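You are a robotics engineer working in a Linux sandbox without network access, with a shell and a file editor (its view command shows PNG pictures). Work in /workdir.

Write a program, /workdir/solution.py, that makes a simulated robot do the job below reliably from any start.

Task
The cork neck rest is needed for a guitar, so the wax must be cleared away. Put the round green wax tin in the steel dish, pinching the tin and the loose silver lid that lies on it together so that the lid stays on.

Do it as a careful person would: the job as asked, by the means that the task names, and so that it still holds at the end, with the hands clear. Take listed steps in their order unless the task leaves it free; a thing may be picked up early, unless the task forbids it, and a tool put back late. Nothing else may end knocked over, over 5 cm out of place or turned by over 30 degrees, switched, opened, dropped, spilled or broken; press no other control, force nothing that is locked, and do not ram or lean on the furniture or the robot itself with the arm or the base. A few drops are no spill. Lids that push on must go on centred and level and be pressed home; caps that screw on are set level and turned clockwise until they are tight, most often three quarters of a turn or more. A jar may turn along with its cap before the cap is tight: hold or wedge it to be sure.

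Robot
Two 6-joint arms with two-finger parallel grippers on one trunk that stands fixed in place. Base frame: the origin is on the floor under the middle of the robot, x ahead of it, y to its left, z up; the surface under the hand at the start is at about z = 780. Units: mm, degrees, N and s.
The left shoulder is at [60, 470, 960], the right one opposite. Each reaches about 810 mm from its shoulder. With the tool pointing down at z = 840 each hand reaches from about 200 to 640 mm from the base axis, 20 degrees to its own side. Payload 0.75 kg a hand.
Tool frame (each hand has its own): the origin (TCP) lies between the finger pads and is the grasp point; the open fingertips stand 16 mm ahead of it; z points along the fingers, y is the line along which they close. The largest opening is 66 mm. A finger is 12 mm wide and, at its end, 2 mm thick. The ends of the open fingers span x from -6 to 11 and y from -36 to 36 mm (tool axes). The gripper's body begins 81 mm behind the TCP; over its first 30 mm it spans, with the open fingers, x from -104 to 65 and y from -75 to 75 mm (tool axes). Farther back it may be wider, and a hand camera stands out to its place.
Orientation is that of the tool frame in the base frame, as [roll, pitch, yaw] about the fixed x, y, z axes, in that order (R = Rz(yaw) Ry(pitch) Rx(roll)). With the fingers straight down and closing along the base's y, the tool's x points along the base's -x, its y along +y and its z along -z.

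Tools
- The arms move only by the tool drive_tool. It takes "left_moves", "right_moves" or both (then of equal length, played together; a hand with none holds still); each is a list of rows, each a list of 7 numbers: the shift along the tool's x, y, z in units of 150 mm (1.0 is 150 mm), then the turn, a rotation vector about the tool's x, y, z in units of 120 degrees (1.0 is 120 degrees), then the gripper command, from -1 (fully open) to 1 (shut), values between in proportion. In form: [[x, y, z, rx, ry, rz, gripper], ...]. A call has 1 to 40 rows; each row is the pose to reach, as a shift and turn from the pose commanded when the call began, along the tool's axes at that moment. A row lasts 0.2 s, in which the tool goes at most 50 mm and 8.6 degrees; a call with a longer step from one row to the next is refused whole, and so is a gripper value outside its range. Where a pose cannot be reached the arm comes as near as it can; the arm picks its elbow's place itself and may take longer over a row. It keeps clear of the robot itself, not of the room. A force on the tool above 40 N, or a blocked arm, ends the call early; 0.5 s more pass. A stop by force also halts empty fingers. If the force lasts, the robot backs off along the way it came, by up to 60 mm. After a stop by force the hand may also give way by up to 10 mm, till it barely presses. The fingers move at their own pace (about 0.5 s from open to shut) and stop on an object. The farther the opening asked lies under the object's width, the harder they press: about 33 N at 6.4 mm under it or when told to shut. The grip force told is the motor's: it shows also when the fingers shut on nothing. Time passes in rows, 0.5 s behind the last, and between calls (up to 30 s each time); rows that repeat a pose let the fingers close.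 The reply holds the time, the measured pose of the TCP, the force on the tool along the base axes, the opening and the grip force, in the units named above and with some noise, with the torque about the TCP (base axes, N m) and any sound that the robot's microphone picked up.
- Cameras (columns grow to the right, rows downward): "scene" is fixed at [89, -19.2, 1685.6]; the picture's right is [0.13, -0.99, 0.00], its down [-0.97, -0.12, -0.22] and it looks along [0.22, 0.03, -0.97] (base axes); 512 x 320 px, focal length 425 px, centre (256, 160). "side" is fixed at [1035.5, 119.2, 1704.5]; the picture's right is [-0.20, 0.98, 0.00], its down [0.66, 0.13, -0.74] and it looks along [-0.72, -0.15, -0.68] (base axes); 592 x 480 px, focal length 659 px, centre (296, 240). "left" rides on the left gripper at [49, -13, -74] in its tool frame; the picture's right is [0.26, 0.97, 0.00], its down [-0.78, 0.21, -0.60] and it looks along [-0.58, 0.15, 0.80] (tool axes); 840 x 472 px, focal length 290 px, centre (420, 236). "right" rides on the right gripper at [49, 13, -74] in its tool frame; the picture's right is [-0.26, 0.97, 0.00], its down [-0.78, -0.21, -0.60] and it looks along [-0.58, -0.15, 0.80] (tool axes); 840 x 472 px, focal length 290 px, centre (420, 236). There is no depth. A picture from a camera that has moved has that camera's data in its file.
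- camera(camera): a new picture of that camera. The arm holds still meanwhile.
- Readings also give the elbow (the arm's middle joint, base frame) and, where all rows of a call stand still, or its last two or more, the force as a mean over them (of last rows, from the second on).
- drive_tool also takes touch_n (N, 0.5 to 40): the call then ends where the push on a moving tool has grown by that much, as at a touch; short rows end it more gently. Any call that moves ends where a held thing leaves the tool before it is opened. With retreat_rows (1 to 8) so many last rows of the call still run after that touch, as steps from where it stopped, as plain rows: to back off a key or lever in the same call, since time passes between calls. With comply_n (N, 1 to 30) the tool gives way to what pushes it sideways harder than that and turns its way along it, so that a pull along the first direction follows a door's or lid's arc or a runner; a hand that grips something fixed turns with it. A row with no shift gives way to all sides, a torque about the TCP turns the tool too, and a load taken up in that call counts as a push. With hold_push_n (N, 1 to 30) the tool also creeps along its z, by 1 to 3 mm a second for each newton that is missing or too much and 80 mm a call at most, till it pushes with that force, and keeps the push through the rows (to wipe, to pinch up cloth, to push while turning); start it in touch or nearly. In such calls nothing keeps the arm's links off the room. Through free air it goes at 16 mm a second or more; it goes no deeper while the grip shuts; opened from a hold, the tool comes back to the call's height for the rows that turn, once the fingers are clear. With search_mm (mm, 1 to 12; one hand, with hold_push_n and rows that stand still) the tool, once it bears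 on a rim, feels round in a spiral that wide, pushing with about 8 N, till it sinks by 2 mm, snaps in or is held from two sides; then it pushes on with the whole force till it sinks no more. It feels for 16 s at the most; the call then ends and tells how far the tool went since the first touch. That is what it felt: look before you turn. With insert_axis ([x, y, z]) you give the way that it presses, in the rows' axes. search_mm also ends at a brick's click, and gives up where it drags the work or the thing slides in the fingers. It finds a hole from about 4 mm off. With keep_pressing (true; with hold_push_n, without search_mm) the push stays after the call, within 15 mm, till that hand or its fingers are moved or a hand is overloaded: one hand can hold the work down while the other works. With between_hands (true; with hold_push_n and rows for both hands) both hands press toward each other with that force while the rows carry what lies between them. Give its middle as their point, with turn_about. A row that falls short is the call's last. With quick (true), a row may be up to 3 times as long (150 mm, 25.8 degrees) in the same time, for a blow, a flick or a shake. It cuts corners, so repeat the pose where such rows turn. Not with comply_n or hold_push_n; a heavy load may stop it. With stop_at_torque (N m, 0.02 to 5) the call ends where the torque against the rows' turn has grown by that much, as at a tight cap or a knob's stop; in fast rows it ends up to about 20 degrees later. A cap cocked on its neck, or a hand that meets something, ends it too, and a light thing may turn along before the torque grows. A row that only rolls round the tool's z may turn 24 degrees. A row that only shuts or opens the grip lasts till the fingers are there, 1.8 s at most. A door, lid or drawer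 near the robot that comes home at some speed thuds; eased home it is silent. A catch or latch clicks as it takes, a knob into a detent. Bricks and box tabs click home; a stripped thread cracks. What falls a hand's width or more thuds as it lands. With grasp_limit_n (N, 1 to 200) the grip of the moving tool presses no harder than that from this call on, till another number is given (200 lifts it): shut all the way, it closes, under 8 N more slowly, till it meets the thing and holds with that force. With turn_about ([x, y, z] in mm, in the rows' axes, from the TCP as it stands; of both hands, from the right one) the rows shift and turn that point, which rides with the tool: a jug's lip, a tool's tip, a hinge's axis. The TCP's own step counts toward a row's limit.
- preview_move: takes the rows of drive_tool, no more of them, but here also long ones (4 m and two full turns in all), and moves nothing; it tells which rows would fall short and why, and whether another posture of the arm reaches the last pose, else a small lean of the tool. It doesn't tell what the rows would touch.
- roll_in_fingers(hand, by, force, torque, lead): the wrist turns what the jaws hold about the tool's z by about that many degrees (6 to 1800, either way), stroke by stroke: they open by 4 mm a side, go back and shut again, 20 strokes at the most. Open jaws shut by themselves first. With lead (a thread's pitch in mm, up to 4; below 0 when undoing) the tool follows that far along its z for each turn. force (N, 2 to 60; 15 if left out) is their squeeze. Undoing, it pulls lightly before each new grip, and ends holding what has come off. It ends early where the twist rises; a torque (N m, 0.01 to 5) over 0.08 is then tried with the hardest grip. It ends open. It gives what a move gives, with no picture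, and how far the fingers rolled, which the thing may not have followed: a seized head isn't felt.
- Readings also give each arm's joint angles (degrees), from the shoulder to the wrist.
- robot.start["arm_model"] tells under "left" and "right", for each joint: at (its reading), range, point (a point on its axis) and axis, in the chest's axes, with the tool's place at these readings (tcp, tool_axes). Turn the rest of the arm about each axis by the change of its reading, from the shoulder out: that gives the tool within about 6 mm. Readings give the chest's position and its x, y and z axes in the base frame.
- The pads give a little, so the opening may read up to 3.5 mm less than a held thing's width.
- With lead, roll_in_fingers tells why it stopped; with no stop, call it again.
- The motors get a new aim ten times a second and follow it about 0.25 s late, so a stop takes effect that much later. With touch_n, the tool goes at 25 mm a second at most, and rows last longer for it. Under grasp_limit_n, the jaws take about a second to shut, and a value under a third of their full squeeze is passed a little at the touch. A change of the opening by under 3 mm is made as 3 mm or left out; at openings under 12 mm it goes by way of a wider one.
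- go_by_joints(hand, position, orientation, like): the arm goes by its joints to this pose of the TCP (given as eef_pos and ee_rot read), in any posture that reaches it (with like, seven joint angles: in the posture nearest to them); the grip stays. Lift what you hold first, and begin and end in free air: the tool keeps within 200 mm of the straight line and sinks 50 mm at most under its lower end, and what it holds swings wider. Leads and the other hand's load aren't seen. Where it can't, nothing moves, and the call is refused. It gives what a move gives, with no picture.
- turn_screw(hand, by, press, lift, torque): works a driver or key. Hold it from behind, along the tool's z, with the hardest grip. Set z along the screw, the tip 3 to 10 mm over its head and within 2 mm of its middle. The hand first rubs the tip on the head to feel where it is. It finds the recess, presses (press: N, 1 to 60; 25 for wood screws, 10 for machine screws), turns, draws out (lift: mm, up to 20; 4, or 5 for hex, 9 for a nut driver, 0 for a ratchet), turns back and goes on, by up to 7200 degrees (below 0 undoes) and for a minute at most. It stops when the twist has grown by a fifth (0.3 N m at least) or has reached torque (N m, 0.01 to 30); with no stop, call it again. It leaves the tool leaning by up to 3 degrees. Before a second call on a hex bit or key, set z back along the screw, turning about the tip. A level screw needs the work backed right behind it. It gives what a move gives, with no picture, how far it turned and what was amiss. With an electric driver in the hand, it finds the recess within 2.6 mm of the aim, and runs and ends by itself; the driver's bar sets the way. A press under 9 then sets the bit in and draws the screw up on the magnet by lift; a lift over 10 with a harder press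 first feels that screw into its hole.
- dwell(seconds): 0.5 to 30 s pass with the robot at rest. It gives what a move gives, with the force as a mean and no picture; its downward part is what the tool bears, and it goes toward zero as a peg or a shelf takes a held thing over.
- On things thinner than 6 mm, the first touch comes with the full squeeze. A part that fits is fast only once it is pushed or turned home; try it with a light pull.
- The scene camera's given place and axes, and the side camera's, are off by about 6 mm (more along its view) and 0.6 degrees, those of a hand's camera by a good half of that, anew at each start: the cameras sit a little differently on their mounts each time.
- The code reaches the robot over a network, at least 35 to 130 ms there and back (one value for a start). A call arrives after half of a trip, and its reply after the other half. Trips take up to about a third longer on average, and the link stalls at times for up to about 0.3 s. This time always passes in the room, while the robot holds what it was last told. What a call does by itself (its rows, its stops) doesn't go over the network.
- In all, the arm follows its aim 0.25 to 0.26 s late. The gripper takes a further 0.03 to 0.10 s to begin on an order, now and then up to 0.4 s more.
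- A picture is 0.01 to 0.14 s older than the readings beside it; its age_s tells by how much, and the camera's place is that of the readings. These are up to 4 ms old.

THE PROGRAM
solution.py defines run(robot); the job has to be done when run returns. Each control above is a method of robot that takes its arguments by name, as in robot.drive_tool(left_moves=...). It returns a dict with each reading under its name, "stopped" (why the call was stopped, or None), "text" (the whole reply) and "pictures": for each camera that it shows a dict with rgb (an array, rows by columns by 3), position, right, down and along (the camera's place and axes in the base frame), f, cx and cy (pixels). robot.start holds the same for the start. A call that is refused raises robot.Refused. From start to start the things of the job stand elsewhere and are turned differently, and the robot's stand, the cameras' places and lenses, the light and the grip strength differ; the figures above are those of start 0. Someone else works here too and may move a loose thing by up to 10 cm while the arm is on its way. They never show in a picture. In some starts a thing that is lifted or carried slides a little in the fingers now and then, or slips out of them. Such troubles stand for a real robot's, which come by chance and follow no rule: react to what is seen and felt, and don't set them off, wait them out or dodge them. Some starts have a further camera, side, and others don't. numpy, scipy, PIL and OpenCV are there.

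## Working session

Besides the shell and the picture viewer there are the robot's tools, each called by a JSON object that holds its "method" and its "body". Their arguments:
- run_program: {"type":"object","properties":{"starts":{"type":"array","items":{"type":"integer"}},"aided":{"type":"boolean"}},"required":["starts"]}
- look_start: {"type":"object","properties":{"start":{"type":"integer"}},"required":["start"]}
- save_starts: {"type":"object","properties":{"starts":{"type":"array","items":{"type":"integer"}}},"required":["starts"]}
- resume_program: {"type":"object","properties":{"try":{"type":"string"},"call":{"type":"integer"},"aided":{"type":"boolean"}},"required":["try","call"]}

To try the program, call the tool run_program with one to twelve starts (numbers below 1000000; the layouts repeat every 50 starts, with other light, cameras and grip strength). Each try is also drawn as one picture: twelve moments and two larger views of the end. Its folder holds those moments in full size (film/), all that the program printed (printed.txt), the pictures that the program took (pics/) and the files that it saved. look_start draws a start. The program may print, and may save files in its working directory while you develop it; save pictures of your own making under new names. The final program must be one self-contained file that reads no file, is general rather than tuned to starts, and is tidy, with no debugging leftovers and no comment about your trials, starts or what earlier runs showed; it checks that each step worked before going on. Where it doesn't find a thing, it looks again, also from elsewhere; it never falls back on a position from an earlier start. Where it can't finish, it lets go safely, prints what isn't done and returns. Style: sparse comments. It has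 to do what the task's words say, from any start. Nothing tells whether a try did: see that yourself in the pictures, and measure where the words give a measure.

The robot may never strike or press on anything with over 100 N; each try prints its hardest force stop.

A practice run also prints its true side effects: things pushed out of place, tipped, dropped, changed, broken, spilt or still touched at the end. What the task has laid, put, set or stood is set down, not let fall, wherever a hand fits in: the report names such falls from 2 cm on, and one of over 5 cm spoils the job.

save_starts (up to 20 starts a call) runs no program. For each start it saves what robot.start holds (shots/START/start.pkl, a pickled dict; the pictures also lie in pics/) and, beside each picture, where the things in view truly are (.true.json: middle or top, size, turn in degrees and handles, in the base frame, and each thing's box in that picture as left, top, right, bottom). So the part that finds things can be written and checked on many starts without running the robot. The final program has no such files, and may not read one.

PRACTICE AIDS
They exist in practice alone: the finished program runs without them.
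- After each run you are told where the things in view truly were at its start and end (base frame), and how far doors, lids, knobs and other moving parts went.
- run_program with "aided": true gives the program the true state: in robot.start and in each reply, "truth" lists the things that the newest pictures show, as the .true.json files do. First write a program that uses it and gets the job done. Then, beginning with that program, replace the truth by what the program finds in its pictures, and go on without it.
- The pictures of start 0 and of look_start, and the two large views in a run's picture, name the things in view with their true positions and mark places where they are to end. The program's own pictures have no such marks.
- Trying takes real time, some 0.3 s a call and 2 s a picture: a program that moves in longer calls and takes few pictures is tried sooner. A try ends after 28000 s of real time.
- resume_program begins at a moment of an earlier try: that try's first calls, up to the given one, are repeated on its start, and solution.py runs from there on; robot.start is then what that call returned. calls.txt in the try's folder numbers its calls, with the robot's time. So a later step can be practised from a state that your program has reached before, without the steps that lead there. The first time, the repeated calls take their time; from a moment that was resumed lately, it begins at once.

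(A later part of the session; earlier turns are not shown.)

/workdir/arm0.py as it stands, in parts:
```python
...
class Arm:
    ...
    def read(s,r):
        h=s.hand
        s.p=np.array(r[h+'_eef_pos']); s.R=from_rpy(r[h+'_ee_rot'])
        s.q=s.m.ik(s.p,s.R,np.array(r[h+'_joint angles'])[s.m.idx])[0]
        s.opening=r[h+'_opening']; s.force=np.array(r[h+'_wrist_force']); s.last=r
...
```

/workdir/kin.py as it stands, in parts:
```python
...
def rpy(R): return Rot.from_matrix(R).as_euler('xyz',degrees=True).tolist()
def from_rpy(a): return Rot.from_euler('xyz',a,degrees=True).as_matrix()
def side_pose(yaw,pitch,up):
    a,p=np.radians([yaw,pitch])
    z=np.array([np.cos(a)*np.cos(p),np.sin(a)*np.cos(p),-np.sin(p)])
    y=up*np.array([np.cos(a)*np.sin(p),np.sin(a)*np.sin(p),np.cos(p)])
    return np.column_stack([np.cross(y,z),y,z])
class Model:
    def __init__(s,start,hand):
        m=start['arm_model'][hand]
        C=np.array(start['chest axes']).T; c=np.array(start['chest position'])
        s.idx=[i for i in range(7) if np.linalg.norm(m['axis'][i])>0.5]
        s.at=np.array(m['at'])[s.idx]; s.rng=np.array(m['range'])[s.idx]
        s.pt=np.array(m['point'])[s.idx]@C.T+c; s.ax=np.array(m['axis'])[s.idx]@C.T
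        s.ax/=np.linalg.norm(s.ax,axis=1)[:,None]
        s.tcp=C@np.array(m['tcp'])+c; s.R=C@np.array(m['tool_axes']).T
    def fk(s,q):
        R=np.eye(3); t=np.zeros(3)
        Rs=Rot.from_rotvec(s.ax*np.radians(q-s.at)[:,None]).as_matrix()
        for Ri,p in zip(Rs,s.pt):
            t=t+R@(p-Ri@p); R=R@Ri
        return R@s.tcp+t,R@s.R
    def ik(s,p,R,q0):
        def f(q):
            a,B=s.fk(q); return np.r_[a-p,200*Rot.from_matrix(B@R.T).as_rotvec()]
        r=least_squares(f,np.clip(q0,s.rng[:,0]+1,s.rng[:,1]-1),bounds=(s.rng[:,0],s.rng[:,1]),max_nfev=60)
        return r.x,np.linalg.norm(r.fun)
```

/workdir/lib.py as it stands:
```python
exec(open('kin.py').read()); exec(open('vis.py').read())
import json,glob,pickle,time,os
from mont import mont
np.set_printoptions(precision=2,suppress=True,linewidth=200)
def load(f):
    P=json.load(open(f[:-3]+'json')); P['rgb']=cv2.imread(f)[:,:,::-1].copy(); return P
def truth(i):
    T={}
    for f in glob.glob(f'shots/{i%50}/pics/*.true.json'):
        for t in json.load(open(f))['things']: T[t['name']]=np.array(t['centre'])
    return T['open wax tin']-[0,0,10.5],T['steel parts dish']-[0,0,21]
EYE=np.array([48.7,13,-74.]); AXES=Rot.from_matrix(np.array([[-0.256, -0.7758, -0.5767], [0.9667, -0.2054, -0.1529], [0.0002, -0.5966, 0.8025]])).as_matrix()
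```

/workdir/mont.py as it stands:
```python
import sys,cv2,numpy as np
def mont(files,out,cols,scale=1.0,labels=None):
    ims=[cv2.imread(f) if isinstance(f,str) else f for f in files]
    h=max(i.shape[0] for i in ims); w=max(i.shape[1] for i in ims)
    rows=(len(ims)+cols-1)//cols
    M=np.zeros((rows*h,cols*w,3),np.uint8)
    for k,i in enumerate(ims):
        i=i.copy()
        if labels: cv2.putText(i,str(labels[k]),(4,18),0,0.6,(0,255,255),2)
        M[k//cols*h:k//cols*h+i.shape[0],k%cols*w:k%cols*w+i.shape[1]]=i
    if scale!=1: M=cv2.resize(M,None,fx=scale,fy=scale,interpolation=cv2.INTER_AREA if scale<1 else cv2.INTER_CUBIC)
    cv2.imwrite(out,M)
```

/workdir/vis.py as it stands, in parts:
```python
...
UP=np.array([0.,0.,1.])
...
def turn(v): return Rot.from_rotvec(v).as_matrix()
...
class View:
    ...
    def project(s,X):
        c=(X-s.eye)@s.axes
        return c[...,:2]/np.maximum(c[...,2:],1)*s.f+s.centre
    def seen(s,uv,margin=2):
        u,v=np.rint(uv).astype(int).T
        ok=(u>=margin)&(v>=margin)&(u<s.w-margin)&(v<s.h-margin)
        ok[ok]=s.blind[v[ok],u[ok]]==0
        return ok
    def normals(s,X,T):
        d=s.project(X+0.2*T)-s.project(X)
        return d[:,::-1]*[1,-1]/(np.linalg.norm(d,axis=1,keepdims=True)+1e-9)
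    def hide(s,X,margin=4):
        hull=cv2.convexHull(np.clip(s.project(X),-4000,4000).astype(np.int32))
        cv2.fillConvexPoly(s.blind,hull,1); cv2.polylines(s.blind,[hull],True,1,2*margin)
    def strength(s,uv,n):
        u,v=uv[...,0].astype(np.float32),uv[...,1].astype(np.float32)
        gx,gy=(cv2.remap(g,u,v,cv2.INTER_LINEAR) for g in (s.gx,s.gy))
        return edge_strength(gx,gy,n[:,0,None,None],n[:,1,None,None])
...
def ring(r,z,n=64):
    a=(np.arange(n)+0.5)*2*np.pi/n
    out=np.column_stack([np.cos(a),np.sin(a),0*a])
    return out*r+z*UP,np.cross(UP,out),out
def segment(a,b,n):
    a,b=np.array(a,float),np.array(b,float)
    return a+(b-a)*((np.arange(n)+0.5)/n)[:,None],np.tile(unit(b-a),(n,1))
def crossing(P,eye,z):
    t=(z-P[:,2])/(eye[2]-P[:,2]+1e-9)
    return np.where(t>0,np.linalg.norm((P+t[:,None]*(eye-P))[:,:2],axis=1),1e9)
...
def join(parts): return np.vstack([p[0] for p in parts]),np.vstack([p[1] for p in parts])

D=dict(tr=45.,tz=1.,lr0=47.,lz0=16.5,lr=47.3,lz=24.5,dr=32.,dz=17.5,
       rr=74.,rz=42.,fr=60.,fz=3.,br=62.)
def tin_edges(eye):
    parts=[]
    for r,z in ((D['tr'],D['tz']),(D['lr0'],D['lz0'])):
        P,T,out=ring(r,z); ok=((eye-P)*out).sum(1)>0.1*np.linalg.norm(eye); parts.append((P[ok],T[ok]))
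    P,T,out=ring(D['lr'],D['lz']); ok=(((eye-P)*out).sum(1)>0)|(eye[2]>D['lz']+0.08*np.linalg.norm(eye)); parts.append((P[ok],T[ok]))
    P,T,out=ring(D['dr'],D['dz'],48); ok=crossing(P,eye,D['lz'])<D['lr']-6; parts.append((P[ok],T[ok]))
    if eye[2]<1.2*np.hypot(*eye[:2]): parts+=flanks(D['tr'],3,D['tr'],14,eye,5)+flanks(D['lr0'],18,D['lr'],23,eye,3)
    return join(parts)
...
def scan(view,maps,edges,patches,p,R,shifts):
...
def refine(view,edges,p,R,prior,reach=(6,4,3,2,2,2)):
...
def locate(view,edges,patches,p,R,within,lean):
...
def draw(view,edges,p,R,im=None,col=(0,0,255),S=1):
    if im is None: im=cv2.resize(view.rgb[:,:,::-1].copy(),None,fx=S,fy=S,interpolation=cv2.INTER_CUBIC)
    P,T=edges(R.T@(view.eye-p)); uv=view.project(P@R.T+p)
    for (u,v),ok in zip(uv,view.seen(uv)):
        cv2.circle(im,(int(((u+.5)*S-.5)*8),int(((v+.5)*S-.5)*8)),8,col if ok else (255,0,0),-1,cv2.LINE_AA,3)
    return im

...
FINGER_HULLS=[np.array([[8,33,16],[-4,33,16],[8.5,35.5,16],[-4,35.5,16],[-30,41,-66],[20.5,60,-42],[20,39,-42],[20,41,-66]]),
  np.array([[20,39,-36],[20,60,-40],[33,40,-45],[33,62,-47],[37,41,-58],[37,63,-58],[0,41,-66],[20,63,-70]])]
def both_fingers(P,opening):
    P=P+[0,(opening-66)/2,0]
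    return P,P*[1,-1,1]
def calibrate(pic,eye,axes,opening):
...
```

```bash
cd /workdir; cat > t12.py <<'E'
from lib import *
F=pickle.load(open('fits.pkl','rb'))
V=[]
for f,k,eye,axes,blind,p,R,sh in F:
    v=View(load(f),eye,axes); v.blind=blind; V.append([v,k,p,R])
def bundle(ks,E_,keys,reach):
  for it in range(4):
    A=np.zeros((len(keys),)*2);b=np.zeros(len(keys));ss=[]
    for x in V:
        if x[1] not in ks: continue
        v=x[0]; p,R,sh,_=refine(v,E_,x[2],x[3],(x[2],x[3],20,5),reach if it==0 else (3,2,2)); x[2],x[3]=p,R; ss.append(sh)
        eye=R.T@(v.eye-p); P,T=E_(eye); X=P@R.T+p; uv=v.project(X); n=v.normals(X,T@R.T); t=np.linspace(-2,2,41)
        e=v.strength(uv[:,None]+t[:,None]*n[:,None],n); k=e.argmax(1); m=e.max(1); off=t[k]; w=(m/(m+.03))*(k>0)*(k<40)*v.seen(uv)/(1+(off/.8)**2)
        G=np.column_stack([((v.project(X+0.1*a)-uv)*n).sum(1)*10 for a in np.eye(3)]); J=np.hstack([G,np.cross(X-p,G)])
        K=[]
        for key in keys:
            D[key]+=1e-4; P2=E_(eye)[0]; D[key]-=1e-4
            K.append(((P2-P)@R.T*G).sum(1)/1e-4 if len(P2)==len(P) else 0*off)
        K=np.array(K).T; H=np.linalg.inv(J.T@(J*w[:,None])+1e-6*np.eye(6)); Kp=K-J@H@(J.T@(K*w[:,None]))
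        A+=Kp.T@(Kp*w[:,None]); b+=Kp.T@(w*off)
    for key,d in zip(keys,np.linalg.solve(A,b)): D[key]+=d
    print({k:round(float(D[k]),2) for k in keys},np.mean(ss))
D.update(rr=74.7,rz=41.5,fr=64,fz=10.5,tr=45.6,tz=1.4,lr0=46.8,lz0=16.1,dr=32.7,dz=17.1,lr=47.4)
bundle((3,4),dish_edges,['fr','fz'],(12,10,8,6,4,3,2,2))
bundle((0,1,2),tin_edges,['tr','tz','lr0','lz0','dr','dz'],(4,3,2,2))
for x,f in zip(V,F):
    i=int(f[0].split('start')[1].split('/')[0])
    if i in (0,2,4,8): print(i,x[1],x[2]-truth(i)[x[1]>2],Rot.from_matrix(x[3]).as_rotvec(degrees=True))
E
time python3 t12.py
```

```text
{'fr': 63.43, 'fz': 11.35} 0.7258011713422042
{'fr': 62.93, 'fz': 12.08} 0.752572563136078
{'fr': 62.81, 'fz': 12.26} 0.7950912605040301
{'fr': 62.78, 'fz': 12.29} 0.7961226767879213
{'tr': 45.84, 'tz': 1.54, 'lr0': 46.96, 'lz0': 16.29, 'dr': 32.75, 'dz': 17.08} 0.7166335715783617
{'tr': 45.94, 'tz': 1.59, 'lr0': 47.03, 'lz0': 16.35, 'dr': 32.77, 'dz': 17.05} 0.7296514687036075
{'tr': 45.99, 'tz': 1.61, 'lr0': 47.06, 'lz0': 16.37, 'dr': 32.78, 'dz': 17.04} 0.7317375055608359
{'tr': 46.01, 'tz': 1.61, 'lr0': 47.07, 'lz0': 16.38, 'dr': 32.79, 'dz': 17.03} 0.7326428215429241
0 0 [ 1.53 16.26 -2.21] [ 0.93  0.52 -0.  ]
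0 1 [ 1.21 15.32 -2.41] [ 1.17  0.43 -0.01]
0 2 [ 0.89 14.1  -1.77] [ 1.27  0.58 -0.01]
0 3 [-6.21 14.01 -3.09] [0.6  1.05 0.04]
0 4 [-5.58 11.66 -0.45] [ 0.88  1.22 -0.01]
2 0 [  8.08  17.08 -16.48] [-0.1   2.49 -0.01]
2 1 [  9.91  14.4  -16.38] [-0.14  2.54 -0.  ]
2 2 [  9.86  13.63 -14.98] [-0.07  2.53 -0.  ]
2 3 [  4.13   6.01 -28.13] [-0.57  1.73 -0.14]
2 4 [-3.61 12.4  -7.3 ] [0.98 2.76 0.01]
4 0 [-5.41 27.75  7.08] [-1.37 -2.84 -0.01]
4 1 [-9.   28.95  5.09] [-1.41 -2.75  0.01]
4 2 [-8.69 27.9   4.7 ] [-1.44 -2.74  0.01]
4 3 [-7.36 21.64  1.26] [-1.61 -1.64 -0.24]
4 4 [-5.26 16.39  1.55] [-1.67 -1.43 -0.03]
8 0 [  3.62 -20.03   1.83] [-1.68 -1.5   0.01]
8 1 [  3.09 -16.63   3.98] [-1.12 -2.27  0.  ]
8 2 [  2.07 -16.25   3.45] [-1.25 -2.03  0.01]
8 3 [  4.77 -13.25   9.13] [-1.11 -3.09 -0.26]
8 4 [  2.92 -13.67   6.19] [-1.34 -2.29 -0.02]
real	0m11.801s
user	0m10.061s
sys	0m1.858s
```

```bash
cd /workdir; python3 - <<'E'
s=open('vis.py').read()
s=s.replace("""D=dict(tr=45.,tz=1.,lr0=47.,lz0=16.5,lr=47.3,lz=24.5,dr=32.,dz=17.5,
       rr=74.,rz=42.,fr=60.,fz=3.,br=62.)""","""D=dict(tr=46.,tz=1.6,lr0=47.1,lz0=16.4,lr=47.4,lz=24.5,dr=32.8,dz=17.0,
       rr=74.7,rz=41.5,fr=62.8,fz=12.3,h1=64.,w=25.,L=50.,H=84.,T=25.)""")
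s=s.replace("[[20,39,-36],[20,60,-40],[33,40,-45],[33,62,-47],[37,41,-58],[37,63,-58],[0,41,-66],[20,63,-70]]","[[19,39,-38],[20,60,-42],[27,40,-50],[27,62,-51],[31,41,-60],[31,63,-60],[0,41,-66],[20,63,-70]]")
s+='''
def rest_edges(eye):
    L,H,T,h,w=D['L'],D['H'],D['T'],D['h1'],D['w']
    outline=np.array([[0,-L,0],[0,L,0],[0,L,h],[0,w,H],[0,-w,H],[0,-L,h]],float)
    after=np.roll(outline,-1,0); x=np.array([1.,0,0])
    facing=(np.cross(after-outline,x)*(eye-outline)).sum(1)>0
    parts=[]
    for k,(a,b) in enumerate(zip(outline,after)):
        for side in (-1,1):
            if k!=3 and (facing[k] or side*eye[0]>T): parts.append(segment(a+side*T*x,b+side*T*x,int(np.linalg.norm(b-a)/4)))
        if k not in (3,4) and (facing[k] or facing[k-1]): parts.append(segment(a-T*x,a+T*x,10))
    return join(parts)
def tin_hull(p,R):
    return np.vstack([ring(D['tr'],0,24)[0],ring(D['lr'],D['lz'],24)[0]])@R.T+p
'''
open('vis.py','w').write(s)
E
cat > t13.py <<'E'
from lib import *
F=pickle.load(open('fits.pkl','rb'))
V=[]
for f,k,eye,axes,blind,p,R,sh in F:
    if k>2: continue
    v=View(load(f),eye,axes); v.blind=blind; p,R,_,_=refine(v,tin_edges,p,R,(p,R,20,5)); v.hide(tin_hull(p,R),2)
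    pr=p-R[:,2]*83.5
    c=[(refine(v,rest_edges,pr,R@turn(UP*np.radians(a)),(pr,R,5,4),(8,6,4,3,2,2))) for a in (-4,0,4)]
    c=max(c,key=lambda a:a[2])
    V.append([v,k,c[0],c[1],p,R])
exec(open('t12.py').read().split('def bundle')[1].split('D.update')[0].join(['def bundle','']))
bundle((0,1,2),rest_edges,['h1','w'],(10,8,6,4,3,2,2))
bundle((0,1,2),rest_edges,['h1','w','T'],(4,3,2,2))
ims=[]
for v,k,pr,Rr,p,R in V:
    if k!=1: print(k,Rr.T@(p-pr),Rot.from_matrix(R.T@Rr).as_rotvec(degrees=True))
    ims.append(draw(v,rest_edges,pr,Rr)[:330,120:460])
mont(ims[:10],'pics/e1.png',5,1)
E
time python3 t13.py
```

```text
{'h1': 65.01, 'w': 25.37} 0.6781647081578065
{'h1': 65.7, 'w': 25.99} 0.7253105930963556
{'h1': 65.99, 'w': 26.11} 0.746008177578513
{'h1': 66.09, 'w': 25.94} 0.7492226794673166
{'h1': 66.17, 'w': 25.81, 'T': 23.16} 0.7484205269778612
{'h1': 66.17, 'w': 25.39, 'T': 23.34} 0.7513245707448128
{'h1': 66.18, 'w': 24.84, 'T': 23.36} 0.7521860522860484
{'h1': 66.19, 'w': 24.19, 'T': 23.42} 0.7539813526367254
0 [ 9.64  0.47 80.76] [ 1.   -3.55  2.98]
2 [ 4.45  0.42 82.85] [-0.27 -0.23  2.27]
0 [ 7.45  0.17 82.53] [ 0.58 -3.34  3.7 ]
2 [ 7.43  1.13 83.19] [ 1.19 -3.53  4.25]
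0 [10.29  0.19 80.71] [ 0.72 -3.61 -0.08]
2 [ 4.06  0.24 83.29] [-0.58  0.7  -0.79]
0 [ 8.47 -0.01 82.04] [ 0.59 -2.76  2.98]
2 [ 4.44 -0.05 83.02] [-0.4   0.91  2.08]
0 [ 7.82  0.55 82.1 ] [ 1.01 -2.7   4.65]
2 [ 6.89  1.73 82.91] [ 1.02 -2.86  5.27]
0 [ 8.25 -0.56 82.24] [ 0.42 -2.73 -0.77]
2 [ 4.83 -0.02 82.71] [-0.23  0.25 -0.92]
0 [ 5.64  0.02 81.38] [0.05 0.06 1.48]
2 [ 4.26  0.24 83.22] [-0.03  0.16  1.82]
0 [ 9.78  0.6  80.18] [ 0.81 -3.89  0.59]
2 [ 3.73  0.15 83.34] [-0.24  0.36  0.13]
0 [ 3.99 -0.04 82.22] [-0.17  0.62  4.04]
2 [ 3.65  0.59 83.26] [-0.09  0.9   4.36]
0 [11.3   0.15 79.75] [ 0.64 -3.75 -1.57]
2 [ 4.8   0.21 83.04] [-0.24  0.46 -2.  ]
0 [ 9.29 -0.09 81.1 ] [ 0.73 -3.65 -0.93]
2 [ 5.   -0.22 82.95] [-0.09  0.35 -1.64]
0 [ 6.3  -0.79 83.54] [ 0.4  -2.66 -2.45]
2 [ 4.87 -0.05 82.96] [-0.25  0.55 -2.8 ]
real	0m13.077s
user	0m11.943s
sys	0m1.104s
```

View /workdir/pics/e1.png

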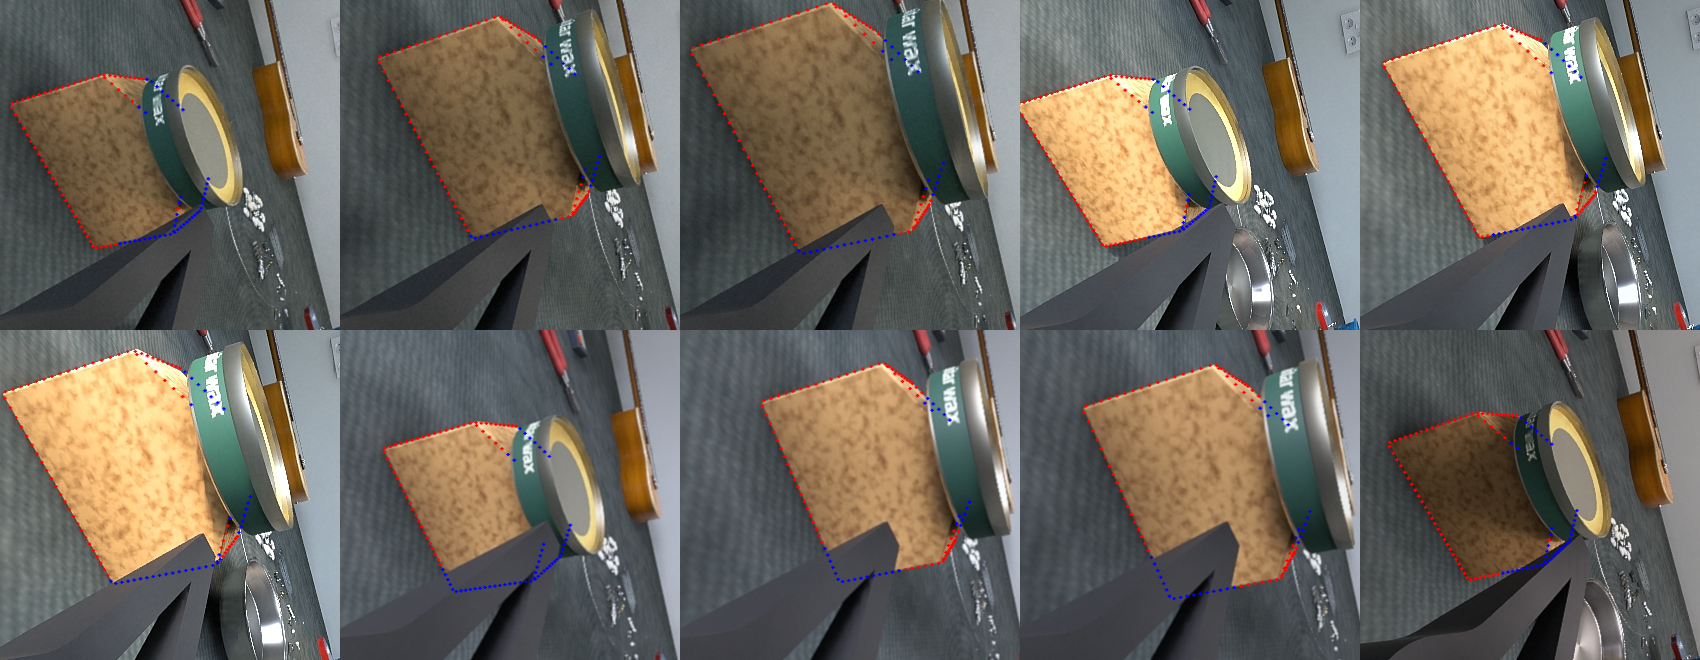

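```bash
cd /workdir; cat > t14.py <<'E'
from lib import *
F=pickle.load(open('fits.pkl','rb'))
D.update(h1=66,w=25.5)
def both(eye):
    P,T=rest_edges(eye+[0,0,83.5]); P=P-[0,0,83.5]
    ok=np.ones(len(P),bool)
    for z in (1,8,16,24): ok&=crossing(P,eye,z)>48.5
    return join([(P[ok],T[ok]),tin_edges(eye)])
V=[]
for f,k,eye,axes,blind,p,R,sh in F:
    if k>2: continue
    v=View(load(f),eye,axes); v.blind=blind; p,R,_,_=refine(v,tin_edges,p,R,(p,R,20,5))
    c=[(refine(v,both,p,R@turn(UP*np.radians(a)),(p,R,5,4),(6,4,3,2,2))) for a in (-4,0,4)]
    c=max(c,key=lambda a:a[2])
    V.append([v,k,c[0],c[1]])
exec(open('t12.py').read().split('def bundle')[1].split('D.update')[0].join(['def bundle','']).replace('range(4)','range(7)').replace("    print({","    if it>4: print({"))
bundle((0,1,2),both,['h1','w','tr','tz','lr0','lz0','lr','lz','dr','dz'],(4,3,2,2))
E
time python3 t14.py
```

```text
{'h1': 66.34, 'w': 26.43, 'tr': 45.24, 'tz': 1.97, 'lr0': 46.27, 'lz0': 16.48, 'lr': 46.6, 'lz': 24.47, 'dr': 32.2, 'dz': 17.11} 0.7297231048185355
{'h1': 66.35, 'w': 26.62, 'tr': 45.23, 'tz': 1.97, 'lr0': 46.28, 'lz0': 16.48, 'lr': 46.6, 'lz': 24.47, 'dr': 32.2, 'dz': 17.11} 0.7299586512132523
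real	0m22.767s
user	0m21.575s
sys	0m1.073s
```

```bash
cd /workdir; python3 - <<'E'
s=open('vis.py').read()
a=s.index("D=dict(");b=s.index("def tin_edges")
s=s[:a]+"""D=dict(tr=45.2,tz=2.0,lr0=46.3,lz0=16.5,lr=46.6,lz=24.5,dr=32.2,dz=17.1,
       rr=74.7,rz=41.5,fr=62.8,fz=12.3,h1=66.3,w=26.6,L=50.,H=84.,T=25.)
"""+s[b:]
s+='''
def stack_edges(eye):
    drop=UP*(D['H']-0.5)
    P,T=rest_edges(eye+drop); P=P-drop
    ok=np.all([crossing(P,eye,z)>D['lr']+2 for z in (1,8,16,24)],axis=0)
    return join([(P[ok],T[ok]),tin_edges(eye)])

def sweep(view,edges,patches,z,maps=None):
    maps=view.maps(1) if maps is None else maps
    a=np.arange(-48,48.1,3.); shifts=np.stack(np.meshgrid(a,a,[0.]),-1).reshape(-1,3)
    seeds=[]
    for x in range(230,760,99):
        for y in range(-380,400,99):
            p=np.array([x,y,z],float); s=scan(view,maps,edges,patches,p,np.eye(3),shifts)
            seeds.append((s.max(),p+shifts[s.argmax()]))
    seeds.sort(key=lambda a:-a[0])
    return seeds
'''
open('vis.py','w').write(s)
E
cat > t15.py <<'E'
from lib import *
rs=[]
for i in range(40):
    tin,dish=truth(i); line=f'{i:2d}'
    for cam in ('scene','side'):
        v=View(load(f'shots/{i}/pics/000_{cam}.png')); m=v.maps(1)
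        for E_,Pa,p0 in ((tin_edges,tin_patches,tin),(dish_edges,dish_patches,dish)):
            s=sweep(v,E_,Pa,p0[2],m); sec=[a for a in s if np.linalg.norm(a[1]-s[0][1])>60][0]
            line+=f' | {np.linalg.norm(s[0][1]-p0):4.0f} {s[0][0]:.2f} {sec[0]:.2f}'
            if E_ is dish_edges and cam=='scene':
                p,R,sh,_=refine(v,E_,s[0][1],np.eye(3),(s[0][1],np.eye(3),100,1),(3,2,2,2,2)); rs.append(np.linalg.norm(p-v.eye)/np.linalg.norm(p0-v.eye))
    print(line)
print(np.median(rs),np.std(rs))
ims=[]
for i in (0,2,5,4):
    v=View(load(f'shots/{i}/pics/000_side.png')); im=v.rgb[:,:,::-1].copy(); im=(255*(im/255)**.6).astype('u1')
    for z,c in ((833,(0,0,255)),(783,(0,255,0))):
        for u in v.project(np.vstack([segment([190,-600,z],[190,600,z],60)[0]])): cv2.circle(im,tuple(u.astype(int)),1,c,-1)
    ims.append(im)
mont(ims,'pics/e1.png',2)
E
time python3 t15.py
```

```text
 0 |    2 1.18 0.42 |    1 0.93 0.57 |    3 1.37 0.46 |    3 0.92 0.54
 1 |    7 1.09 0.51 |    4 0.93 0.54 |    5 1.19 0.51 |    2 0.92 0.50
 2 |    3 1.09 0.52 |    2 0.97 0.60 |    9 1.14 0.54 |    7 0.83 0.62
 3 |   17 1.18 0.53 |   17 1.02 0.52 |   10 1.29 0.58 |    8 0.74 0.58
 4 |    9 0.75 0.52 |   11 1.03 0.63 |    9 1.25 0.53 |   14 0.95 0.68
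 5 |    5 1.22 0.52 |    8 0.95 0.55 |    7 1.54 0.40 |    4 0.86 0.50
 6 |    6 1.22 0.46 |    6 0.94 0.59 |    7 1.27 0.53 |    3 0.88 0.51
 7 |    6 1.24 0.54 |    6 0.85 0.56 |    3 1.30 0.48 |    6 0.71 0.52
 8 |    5 1.25 0.46 |    5 1.05 0.54 |    8 1.32 0.52 |    9 0.86 0.49
 9 |   12 1.23 0.51 |    9 1.02 0.59 |    6 1.55 0.52 |    9 0.70 0.61
10 |    7 1.03 0.58 |    9 1.05 0.59 |    6 1.52 0.50 |    4 0.98 0.54
11 |    9 1.22 0.57 |    6 1.00 0.54 |   16 1.43 0.45 |   16 0.98 0.49
12 |   17 0.75 0.46 |   18 1.01 0.59 |    9 1.20 0.47 |    6 0.68 0.61
13 |   10 1.24 0.52 |    7 0.92 0.56 |    3 1.43 0.46 |    6 1.01 0.64
14 |    5 1.23 0.47 |    7 0.95 0.52 |   11 1.55 0.35 |   13 0.85 0.58
15 |    9 1.19 0.57 |   10 1.02 0.62 |    3 1.33 0.47 |    5 0.62 0.61
16 |    6 1.24 0.51 |    4 0.96 0.59 |    4 1.64 0.41 |    3 0.74 0.49
17 |    2 1.20 0.51 |    0 1.05 0.56 |    9 1.28 0.48 |    7 0.75 0.59
18 |    6 1.22 0.47 |    5 0.84 0.56 |   10 1.63 0.50 |    8 0.69 0.64
19 |    8 1.17 0.54 |    9 1.04 0.50 |    1 1.22 0.51 |    1 1.01 0.42
20 |    9 1.10 0.43 |    9 0.91 0.63 |    8 1.29 0.52 |    8 0.77 0.58
21 |    3 1.24 0.48 |    1 1.02 0.55 |    7 1.38 0.45 |    9 0.72 0.62
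22 |   10 1.18 0.51 |    9 0.99 0.62 |    7 1.34 0.51 |    5 0.83 0.53
23 |    8 1.24 0.56 |    9 1.03 0.61 |   19 1.59 0.44 |   11 0.75 0.59
24 |   12 1.27 0.51 |   10 1.03 0.55 |    5 1.63 0.45 |    3 0.64 0.61
25 |    8 1.25 0.54 |    7 1.02 0.61 |    9 1.22 0.41 |   12 0.90 0.52
26 |    6 1.22 0.50 |   10 0.86 0.53 |    6 1.46 0.38 |    6 0.61 0.54
27 |    9 1.18 0.43 |   10 0.90 0.56 |    4 1.27 0.38 |    6 0.88 0.57
28 |    6 0.78 0.44 |    6 0.96 0.47 |   11 1.39 0.47 |    9 0.92 0.52
29 |   14 1.23 0.51 |   15 1.00 0.53 |    3 1.33 0.49 |    2 0.80 0.52
30 |    8 1.26 0.51 |    9 0.98 0.62 |    6 1.43 0.41 |    8 0.87 0.55
31 |   13 1.21 0.48 |   14 0.98 0.63 |    3 1.40 0.54 |    4 0.76 0.54
32 |    9 1.20 0.47 |   12 0.93 0.52 |    9 1.47 0.45 |   12 0.91 0.62
33 |   12 1.24 0.53 |    9 1.03 0.61 |    3 1.27 0.51 |    6 0.74 0.57
34 |   13 1.18 0.48 |   11 1.01 0.55 |    3 1.21 0.46 |    4 0.78 0.58
35 |    9 1.23 0.48 |   11 1.04 0.55 |    6 0.99 0.51 |    2 0.77 0.61
36 |    7 1.27 0.53 |    9 1.03 0.64 |    2 1.52 0.40 |    4 0.78 0.51
37 |    4 1.17 0.48 |    6 0.99 0.52 |   12 1.21 0.46 |   10 0.71 0.68
38 |   11 1.21 0.42 |    8 1.00 0.54 |    7 1.40 0.47 |    7 0.96 0.48
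39 |    7 1.25 0.49 |   10 1.00 0.57 |   17 1.26 0.48 |   17 0.72 0.58
0.9802086232546481 0.007667153189165361
real	1m55.054s
user	1m47.055s
sys	0m0.909s
```

View /workdir/pics/e1.png

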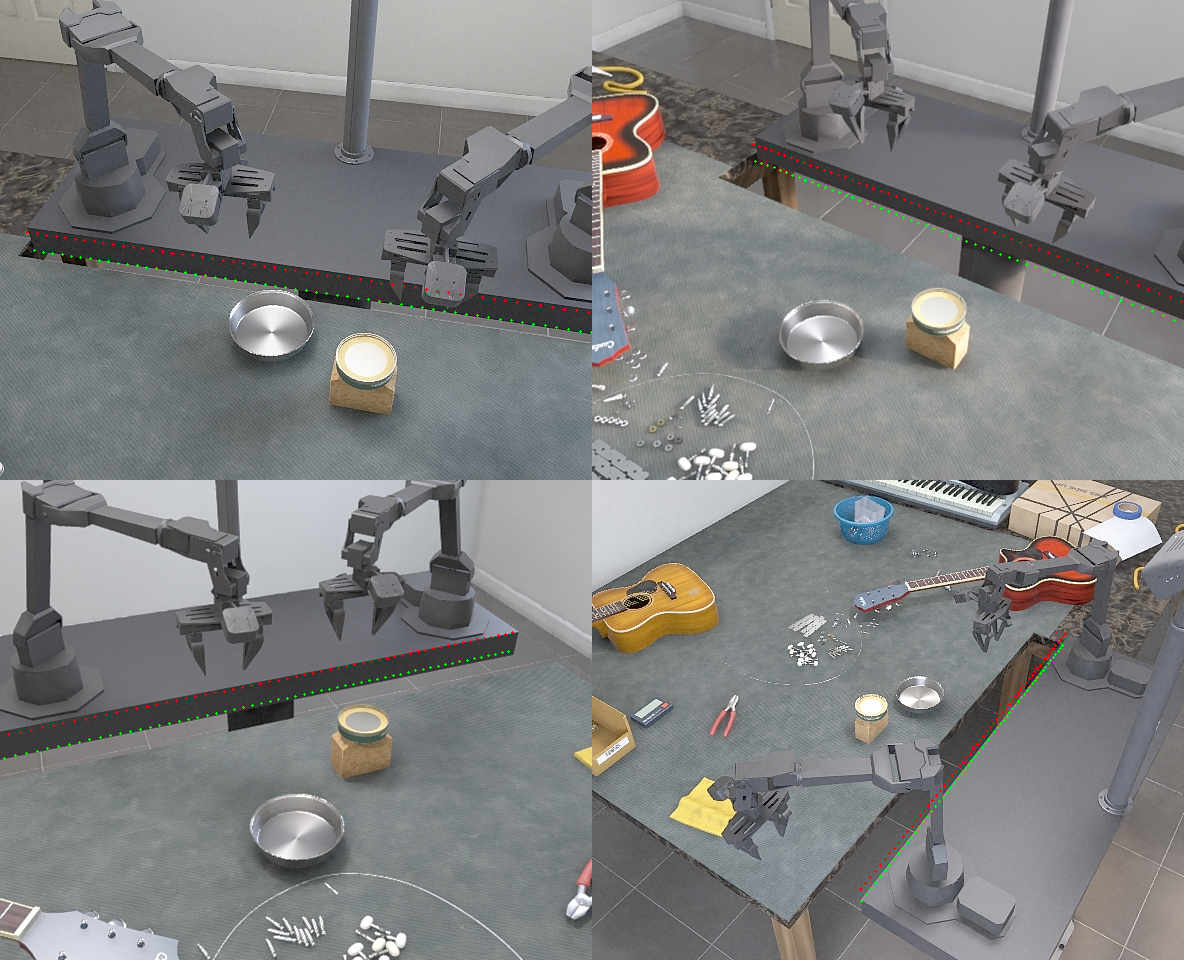

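```bash
cd /workdir; cat > t16.py <<'E'
import re,glob,numpy as np
np.set_printoptions(precision=2,suppress=True,linewidth=200)
for f in sorted(glob.glob('runs/006*/log.txt')):
    L=[[np.array(x.split(),float) for x in re.findall(r'\[([^\]]*)\]',l)] for l in open(f)]
    w=np.array([l[2] for l in L]); off=np.array([l[3] for l in L]); err=np.array([l[0] for l in L])
    a=np.array([np.median(off[w[:,j]>0,j]) for j in range(6)]); b=np.array([np.median(off[w[:,j]<0,j]) for j in range(6)])
    print(f[9:16],'sag',(a+b)/2,'play',(b-a)/2,'rms',np.sqrt((err**2).mean(0)))
E
python3 t16.py
```

```text
start1/ sag [0.05 1.06 0.4  0.27 0.14 0.17] play [0.15 0.92 0.41 0.2  0.28 0.21] rms [0.62 1.86 3.56]
start10 sag [-0.01  1.29  0.34  0.22  0.19  0.12] play [0.2  1.09 0.39 0.32 0.22 0.37] rms [1.19 1.3  2.22]
start12 sag [0.02 1.35 0.45 0.18 0.07 0.27] play [0.23 1.14 0.54 0.2  0.16 0.18] rms [0.54 1.36 2.51]
start14 sag [0.07 1.26 0.28 0.27 0.07 0.06] play [0.18 0.94 0.42 0.12 0.15 0.12] rms [0.67 1.3  2.67]
start15 sag [0.   1.58 0.29 0.19 0.1  0.13] play [0.14 1.39 0.6  0.27 0.25 0.21] rms [0.86 0.73 3.07]
start3/ sag [-0.01  1.54  0.31  0.29  0.16  0.11] play [0.17 1.14 0.54 0.19 0.18 0.24] rms [0.51 0.72 3.18]
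start4/ sag [0.06 1.41 0.31 0.39 0.1  0.04] play [0.17 1.17 0.51 0.08 0.23 0.02] rms [1.12 0.92 2.63]
start5/ sag [0.06 1.46 0.32 0.23 0.04 0.2 ] play [0.09 1.2  0.49 0.25 0.14 0.27] rms [0.84 0.76 1.56]
start7/ sag [-0.04  1.33  0.31  0.37  0.22  0.03] play [0.16 1.18 0.49 0.12 0.27 0.23] rms [0.44 1.19 3.41]
start8/ sag [-0.01  1.48  0.45  0.26  0.11  0.14] play [0.15 1.25 0.51 0.18 0.18 0.19] rms [0.96 1.32 2.65]
```

```bash
cd /workdir; cat > arm1.py <<'E'
LOG=open("log.txt","w",buffering=1)
def log(*a): print(*[np.round(x,2) if isinstance(x,(np.ndarray,float,np.floating)) else x for x in a],file=LOG)
def rv(R): return Rot.from_matrix(R).as_rotvec(degrees=True)
EYE=np.array([48.7,13,-74.]); AXES=Rot.from_matrix(np.array([[-0.256, -0.7758, -0.5767], [0.9667, -0.2054, -0.1529], [0.0002, -0.5966, 0.8025]])).as_matrix()
class Arm:
    def __init__(s,robot,hand):
        s.robot,s.hand=robot,hand
        s.m=Model(robot.start,hand)
        s.read(robot.start)
        s.cmd=(s.p.copy(),s.R.copy()); s.qc=s.q.copy()
        s.grip=-1.0
        s.lag={1:np.array([-0.17,0.2,-0.15,0.07,-0.08,-0.08]),-1:np.array([0.17,2.4,0.85,0.47,0.32,0.32])}
        s.eye,s.axes=EYE,AXES
    def read(s,r):
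        h=s.hand
        s.p=np.array(r[h+'_eef_pos']); s.R=from_rpy(r[h+'_ee_rot'])
        s.q=s.m.ik(s.p,s.R,np.array(r[h+'_joint angles'])[s.m.idx])[0]
        s.opening=r[h+'_opening']; s.force=np.array(r[h+'_wrist_force']); s.last=r
    def jump(s,p,R,like=None):
        kw=dict(like=list(np.insert(like,2,0.).astype(float))) if like is not None else {}
        r=s.robot.go_by_joints(hand=s.hand,position=list(map(float,p)),orientation=rpy(R),**kw)
        s.cmd=(np.array(p,float),R); s.read(r); s.qc=s.m.ik(*s.cmd,s.q)[0]
    def send(s,aims,grips=None,**kw):
        p0,R0=s.cmd; poses=[s.m.fk(q) for q in aims]
        rows=[[*(R0.T@(p-p0)/150),*(Rot.from_matrix(R0.T@R).as_rotvec(degrees=True)/120),s.grip if grips is None else grips[i]] for i,(p,R) in enumerate(poses)]
        r=s.robot.drive_tool(**{s.hand+'_moves':[list(map(float,x)) for x in rows]},**kw)
        s.cmd=poses[-1]; s.qc=aims[-1]; s.read(r)
        if r['stopped']: print('STOP',r['stopped']); log(r['text'])
        return r
    def step(s,p,R,mm=12,deg=4,learn=True,**kw):
        w_=Rot.from_matrix(s.R.T@R).as_rotvec()
        n=int(max(1,np.ceil(np.linalg.norm(p-s.p)/mm),np.ceil(np.degrees(np.linalg.norm(w_))/deg)))
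        q=s.q; aims=[]; run=np.zeros(6); now=s.q-s.qc
        up,down=np.minimum(s.lag[1],now),np.maximum(s.lag[-1],now)
        for k in range(1,n+1):
            qn,e=s.m.ik(s.p+(p-s.p)*k/n,s.R@turn(w_*k/n),q)
            d=qn-q; run=np.where(d*run>0,run+d,d); way=np.where(np.abs(run)>0.05,np.sign(run),0); q=qn
            aims.append(q-np.select([way>0,way<0],[up,down],(up+down)/2))
        s.send(aims+aims[-1:],**kw)
        slid=(run+s.q-q)*way>0.12
        if learn:
            for k in (1,-1): s.lag[k]=np.where(slid&(way==k),0.3*s.lag[k]+0.7*(s.q-s.qc),s.lag[k])
        log('   step',s.p,'err',s.p-p,rv(s.R@R.T),'off',s.q-s.qc,'F',s.force,'o',s.opening)
    def move(s,p,R,tol=1.0,tries=4,**kw):
        for k in range(tries):
            s.step(p,R,**kw)
            if np.linalg.norm(s.p-p)<tol: break
    def fingers(s,mms,**kw):
        g=[float(np.clip(1-mm/33,-1,1)) for mm in mms]; s.grip=g[-1]
        r=s.send([s.qc]*len(g),g,**kw)
        log('   fingers',s.p,s.opening,r[s.hand+'_finger_force'],s.force)
    def look(s,cal=False):
        pic=s.robot.camera(camera=s.hand)['pictures'][s.hand]
        if cal:
            s.eye,s.axes,sh=calibrate(pic,EYE,AXES,s.opening); log('cal',s.eye,sh)
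        R=Rot.from_matrix(np.column_stack([pic['right'],pic['down'],pic['along']])@AXES.T).as_matrix()
        p=np.array(pic['position'])-R@EYE
        s.pp,s.RR=p,R
        v=View(pic,p+R@s.eye,R@s.axes)
        for H in FINGER_HULLS:
            for F in both_fingers(H,s.opening): v.hide(F@R.T+p)
        return v
NP=[0]
def snap(v,*fits):
    im=None
    for E_,p,R in fits: im=draw(v,E_,p,R,im)
    if im is None: im=v.rgb[:,:,::-1]
    NP[0]+=1; cv2.imwrite(f'dbg_{NP[0]:02d}.png',im)
E
cat > exp4.py <<'E'
def run(robot):
    np.set_printoptions(precision=2,suppress=True,linewidth=200)
    T={t['name']:np.array(t['centre']) for t in robot.start['truth']}
    L,A=Arm(robot,'left'),Arm(robot,'right')
    tin=T['open wax tin']-[0,0,10.5]; dish=T['steel parts dish']-[0,0,21]
    L.jump([380,420,1060],from_rpy([180,0,180]))
    G=side_pose(15,0,1); z=G[:,2]; x=G[:,0]
    A.jump(tin-z*130+x*10+[0,0,120],G,[63,56,77,44,-52,59])
    A.move(tin-z*130+x*10+[0,0,75],G,tol=4)
    v=A.look(cal=True)
    p,R,sh,seen,mer=locate(v,tin_edges,tin_patches,tin,np.eye(3),40,6)
    p,R,sh,seen=max((refine(v,stack_edges,p,R@turn(UP*np.radians(a)),(p,R,5,4)) for a in (-6,-3,0,3,6)),key=lambda a:a[2])
    log('stack',p-tin,rv(R),sh,seen); snap(v,(stack_edges,p,R))
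    tip=np.array([-28.5,-3,11.5])
    for back in (35,8,0,0):
        Rg=R@G; pg=p+R@tip-Rg@[1.8,0,16+back]
        log('want',Rg.T@(pg-A.p),rv(A.R.T@Rg))
        A.move(pg,Rg,mm=8,tol=1.5 if back else 0.8)
        v=A.look()
        p,R,sh,seen=refine(v,stack_edges,p,R,(p,R,5,2),(10,8,6,4,3,2,2))
        log('stack',p-tin,rv(R),sh,seen,'tip',R.T@(A.pp+A.RR@[1.8,0,16]-p)); snap(v,(stack_edges,p,R))
    def held():
        v=A.look(); snap(v)
        a,B,sh,seen=refine(v,tin_edges,A.pp+A.RR@rel[0],A.RR@rel[1],(A.pp+A.RR@rel[0],A.RR@rel[1],5,6),(10,8,6,4,3,2,2))
        rel[:]=A.RR.T@(a-A.pp),A.RR.T@B
        log('held',rel[0],rel[1][:,2],sh,seen)
    rel=[A.RR.T@(p-A.pp),A.RR.T@R]
    A.fingers([55,45,38,32]); held()
    A.fingers([28,24,20,0,0]); held()
    A.move(A.p+[0,0,25],A.R,mm=4,tol=4); held()
    A.move(A.p+[0,0,40],A.R,mm=8,tol=4); held()
    log(A.last['text'])
    A.move(A.p,A.R@turn([np.radians(30),0,0]),tol=4); held()
    robot.dwell(seconds=5); held()
E
cat kin.py vis.py arm1.py exp4.py > solution.py; cat > show.py <<'E'
import sys,glob,cv2
from mont import mont
d=sys.argv[1]; ks=[int(a) for a in sys.argv[2].split(',')] if len(sys.argv)>2 and sys.argv[2]!='all' else None
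box=[int(a) for a in sys.argv[3].split(',')] if len(sys.argv)>3 else [150,0,600,300]
cols=int(sys.argv[4]) if len(sys.argv)>4 else 4
fs=sorted(glob.glob(d+'/dbg_*.png')); n=[int(f[-6:-4]) for f in fs]
sel=[(k,f) for k,f in zip(n,fs) if ks is None or k in ks]
mont([cv2.imread(f)[box[1]:box[3],box[0]:box[2]] for k,f in sel],'pics/e1.png',cols,float(sys.argv[5]) if len(sys.argv)>5 else 1,[k for k,f in sel])
E
```

```text
(no output)
```

{"method": "run_program", "body": {"starts": [0], "aided": true}}

```text
start 0: the program ran to its end; ended at 43 s after 31 calls; force stops 0; side effects: wax tin is still touched; wax lid is still touched; picture: runs/007_start0/film.png
truly, at the start (base frame, mm): open wax tin middle [400.0, 100.0, 874.0], turned -90.0 degrees; steel parts dish middle [306.0, -73.0, 801.0], turned 127.0 degrees; wax tin lid middle [400.0, 100.0, 884.0], turned -90.0 degrees; cork neck rest middle [400.0, 100.0, 822.0], turned -90.0 degrees
truly, at the end (base frame, mm): open wax tin middle [393.0, 99.0, 924.0], turned -88.0 degrees; steel parts dish middle [306.0, -73.0, 801.0], turned 127.0 degrees; wax tin lid middle [395.0, 100.0, 934.0], turned -88.0 degrees; cork neck rest middle [400.0, 100.0, 822.0], turned -90.0 degrees; polishing cloth middle [590.0, 580.0, 787.0], its own corners [[502.0, 633.0, 783.0], [521.0, 498.0, 786.0], [679.0, 516.0, 787.0], [658.0, 665.0, 784.0]], 95% lying open
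```

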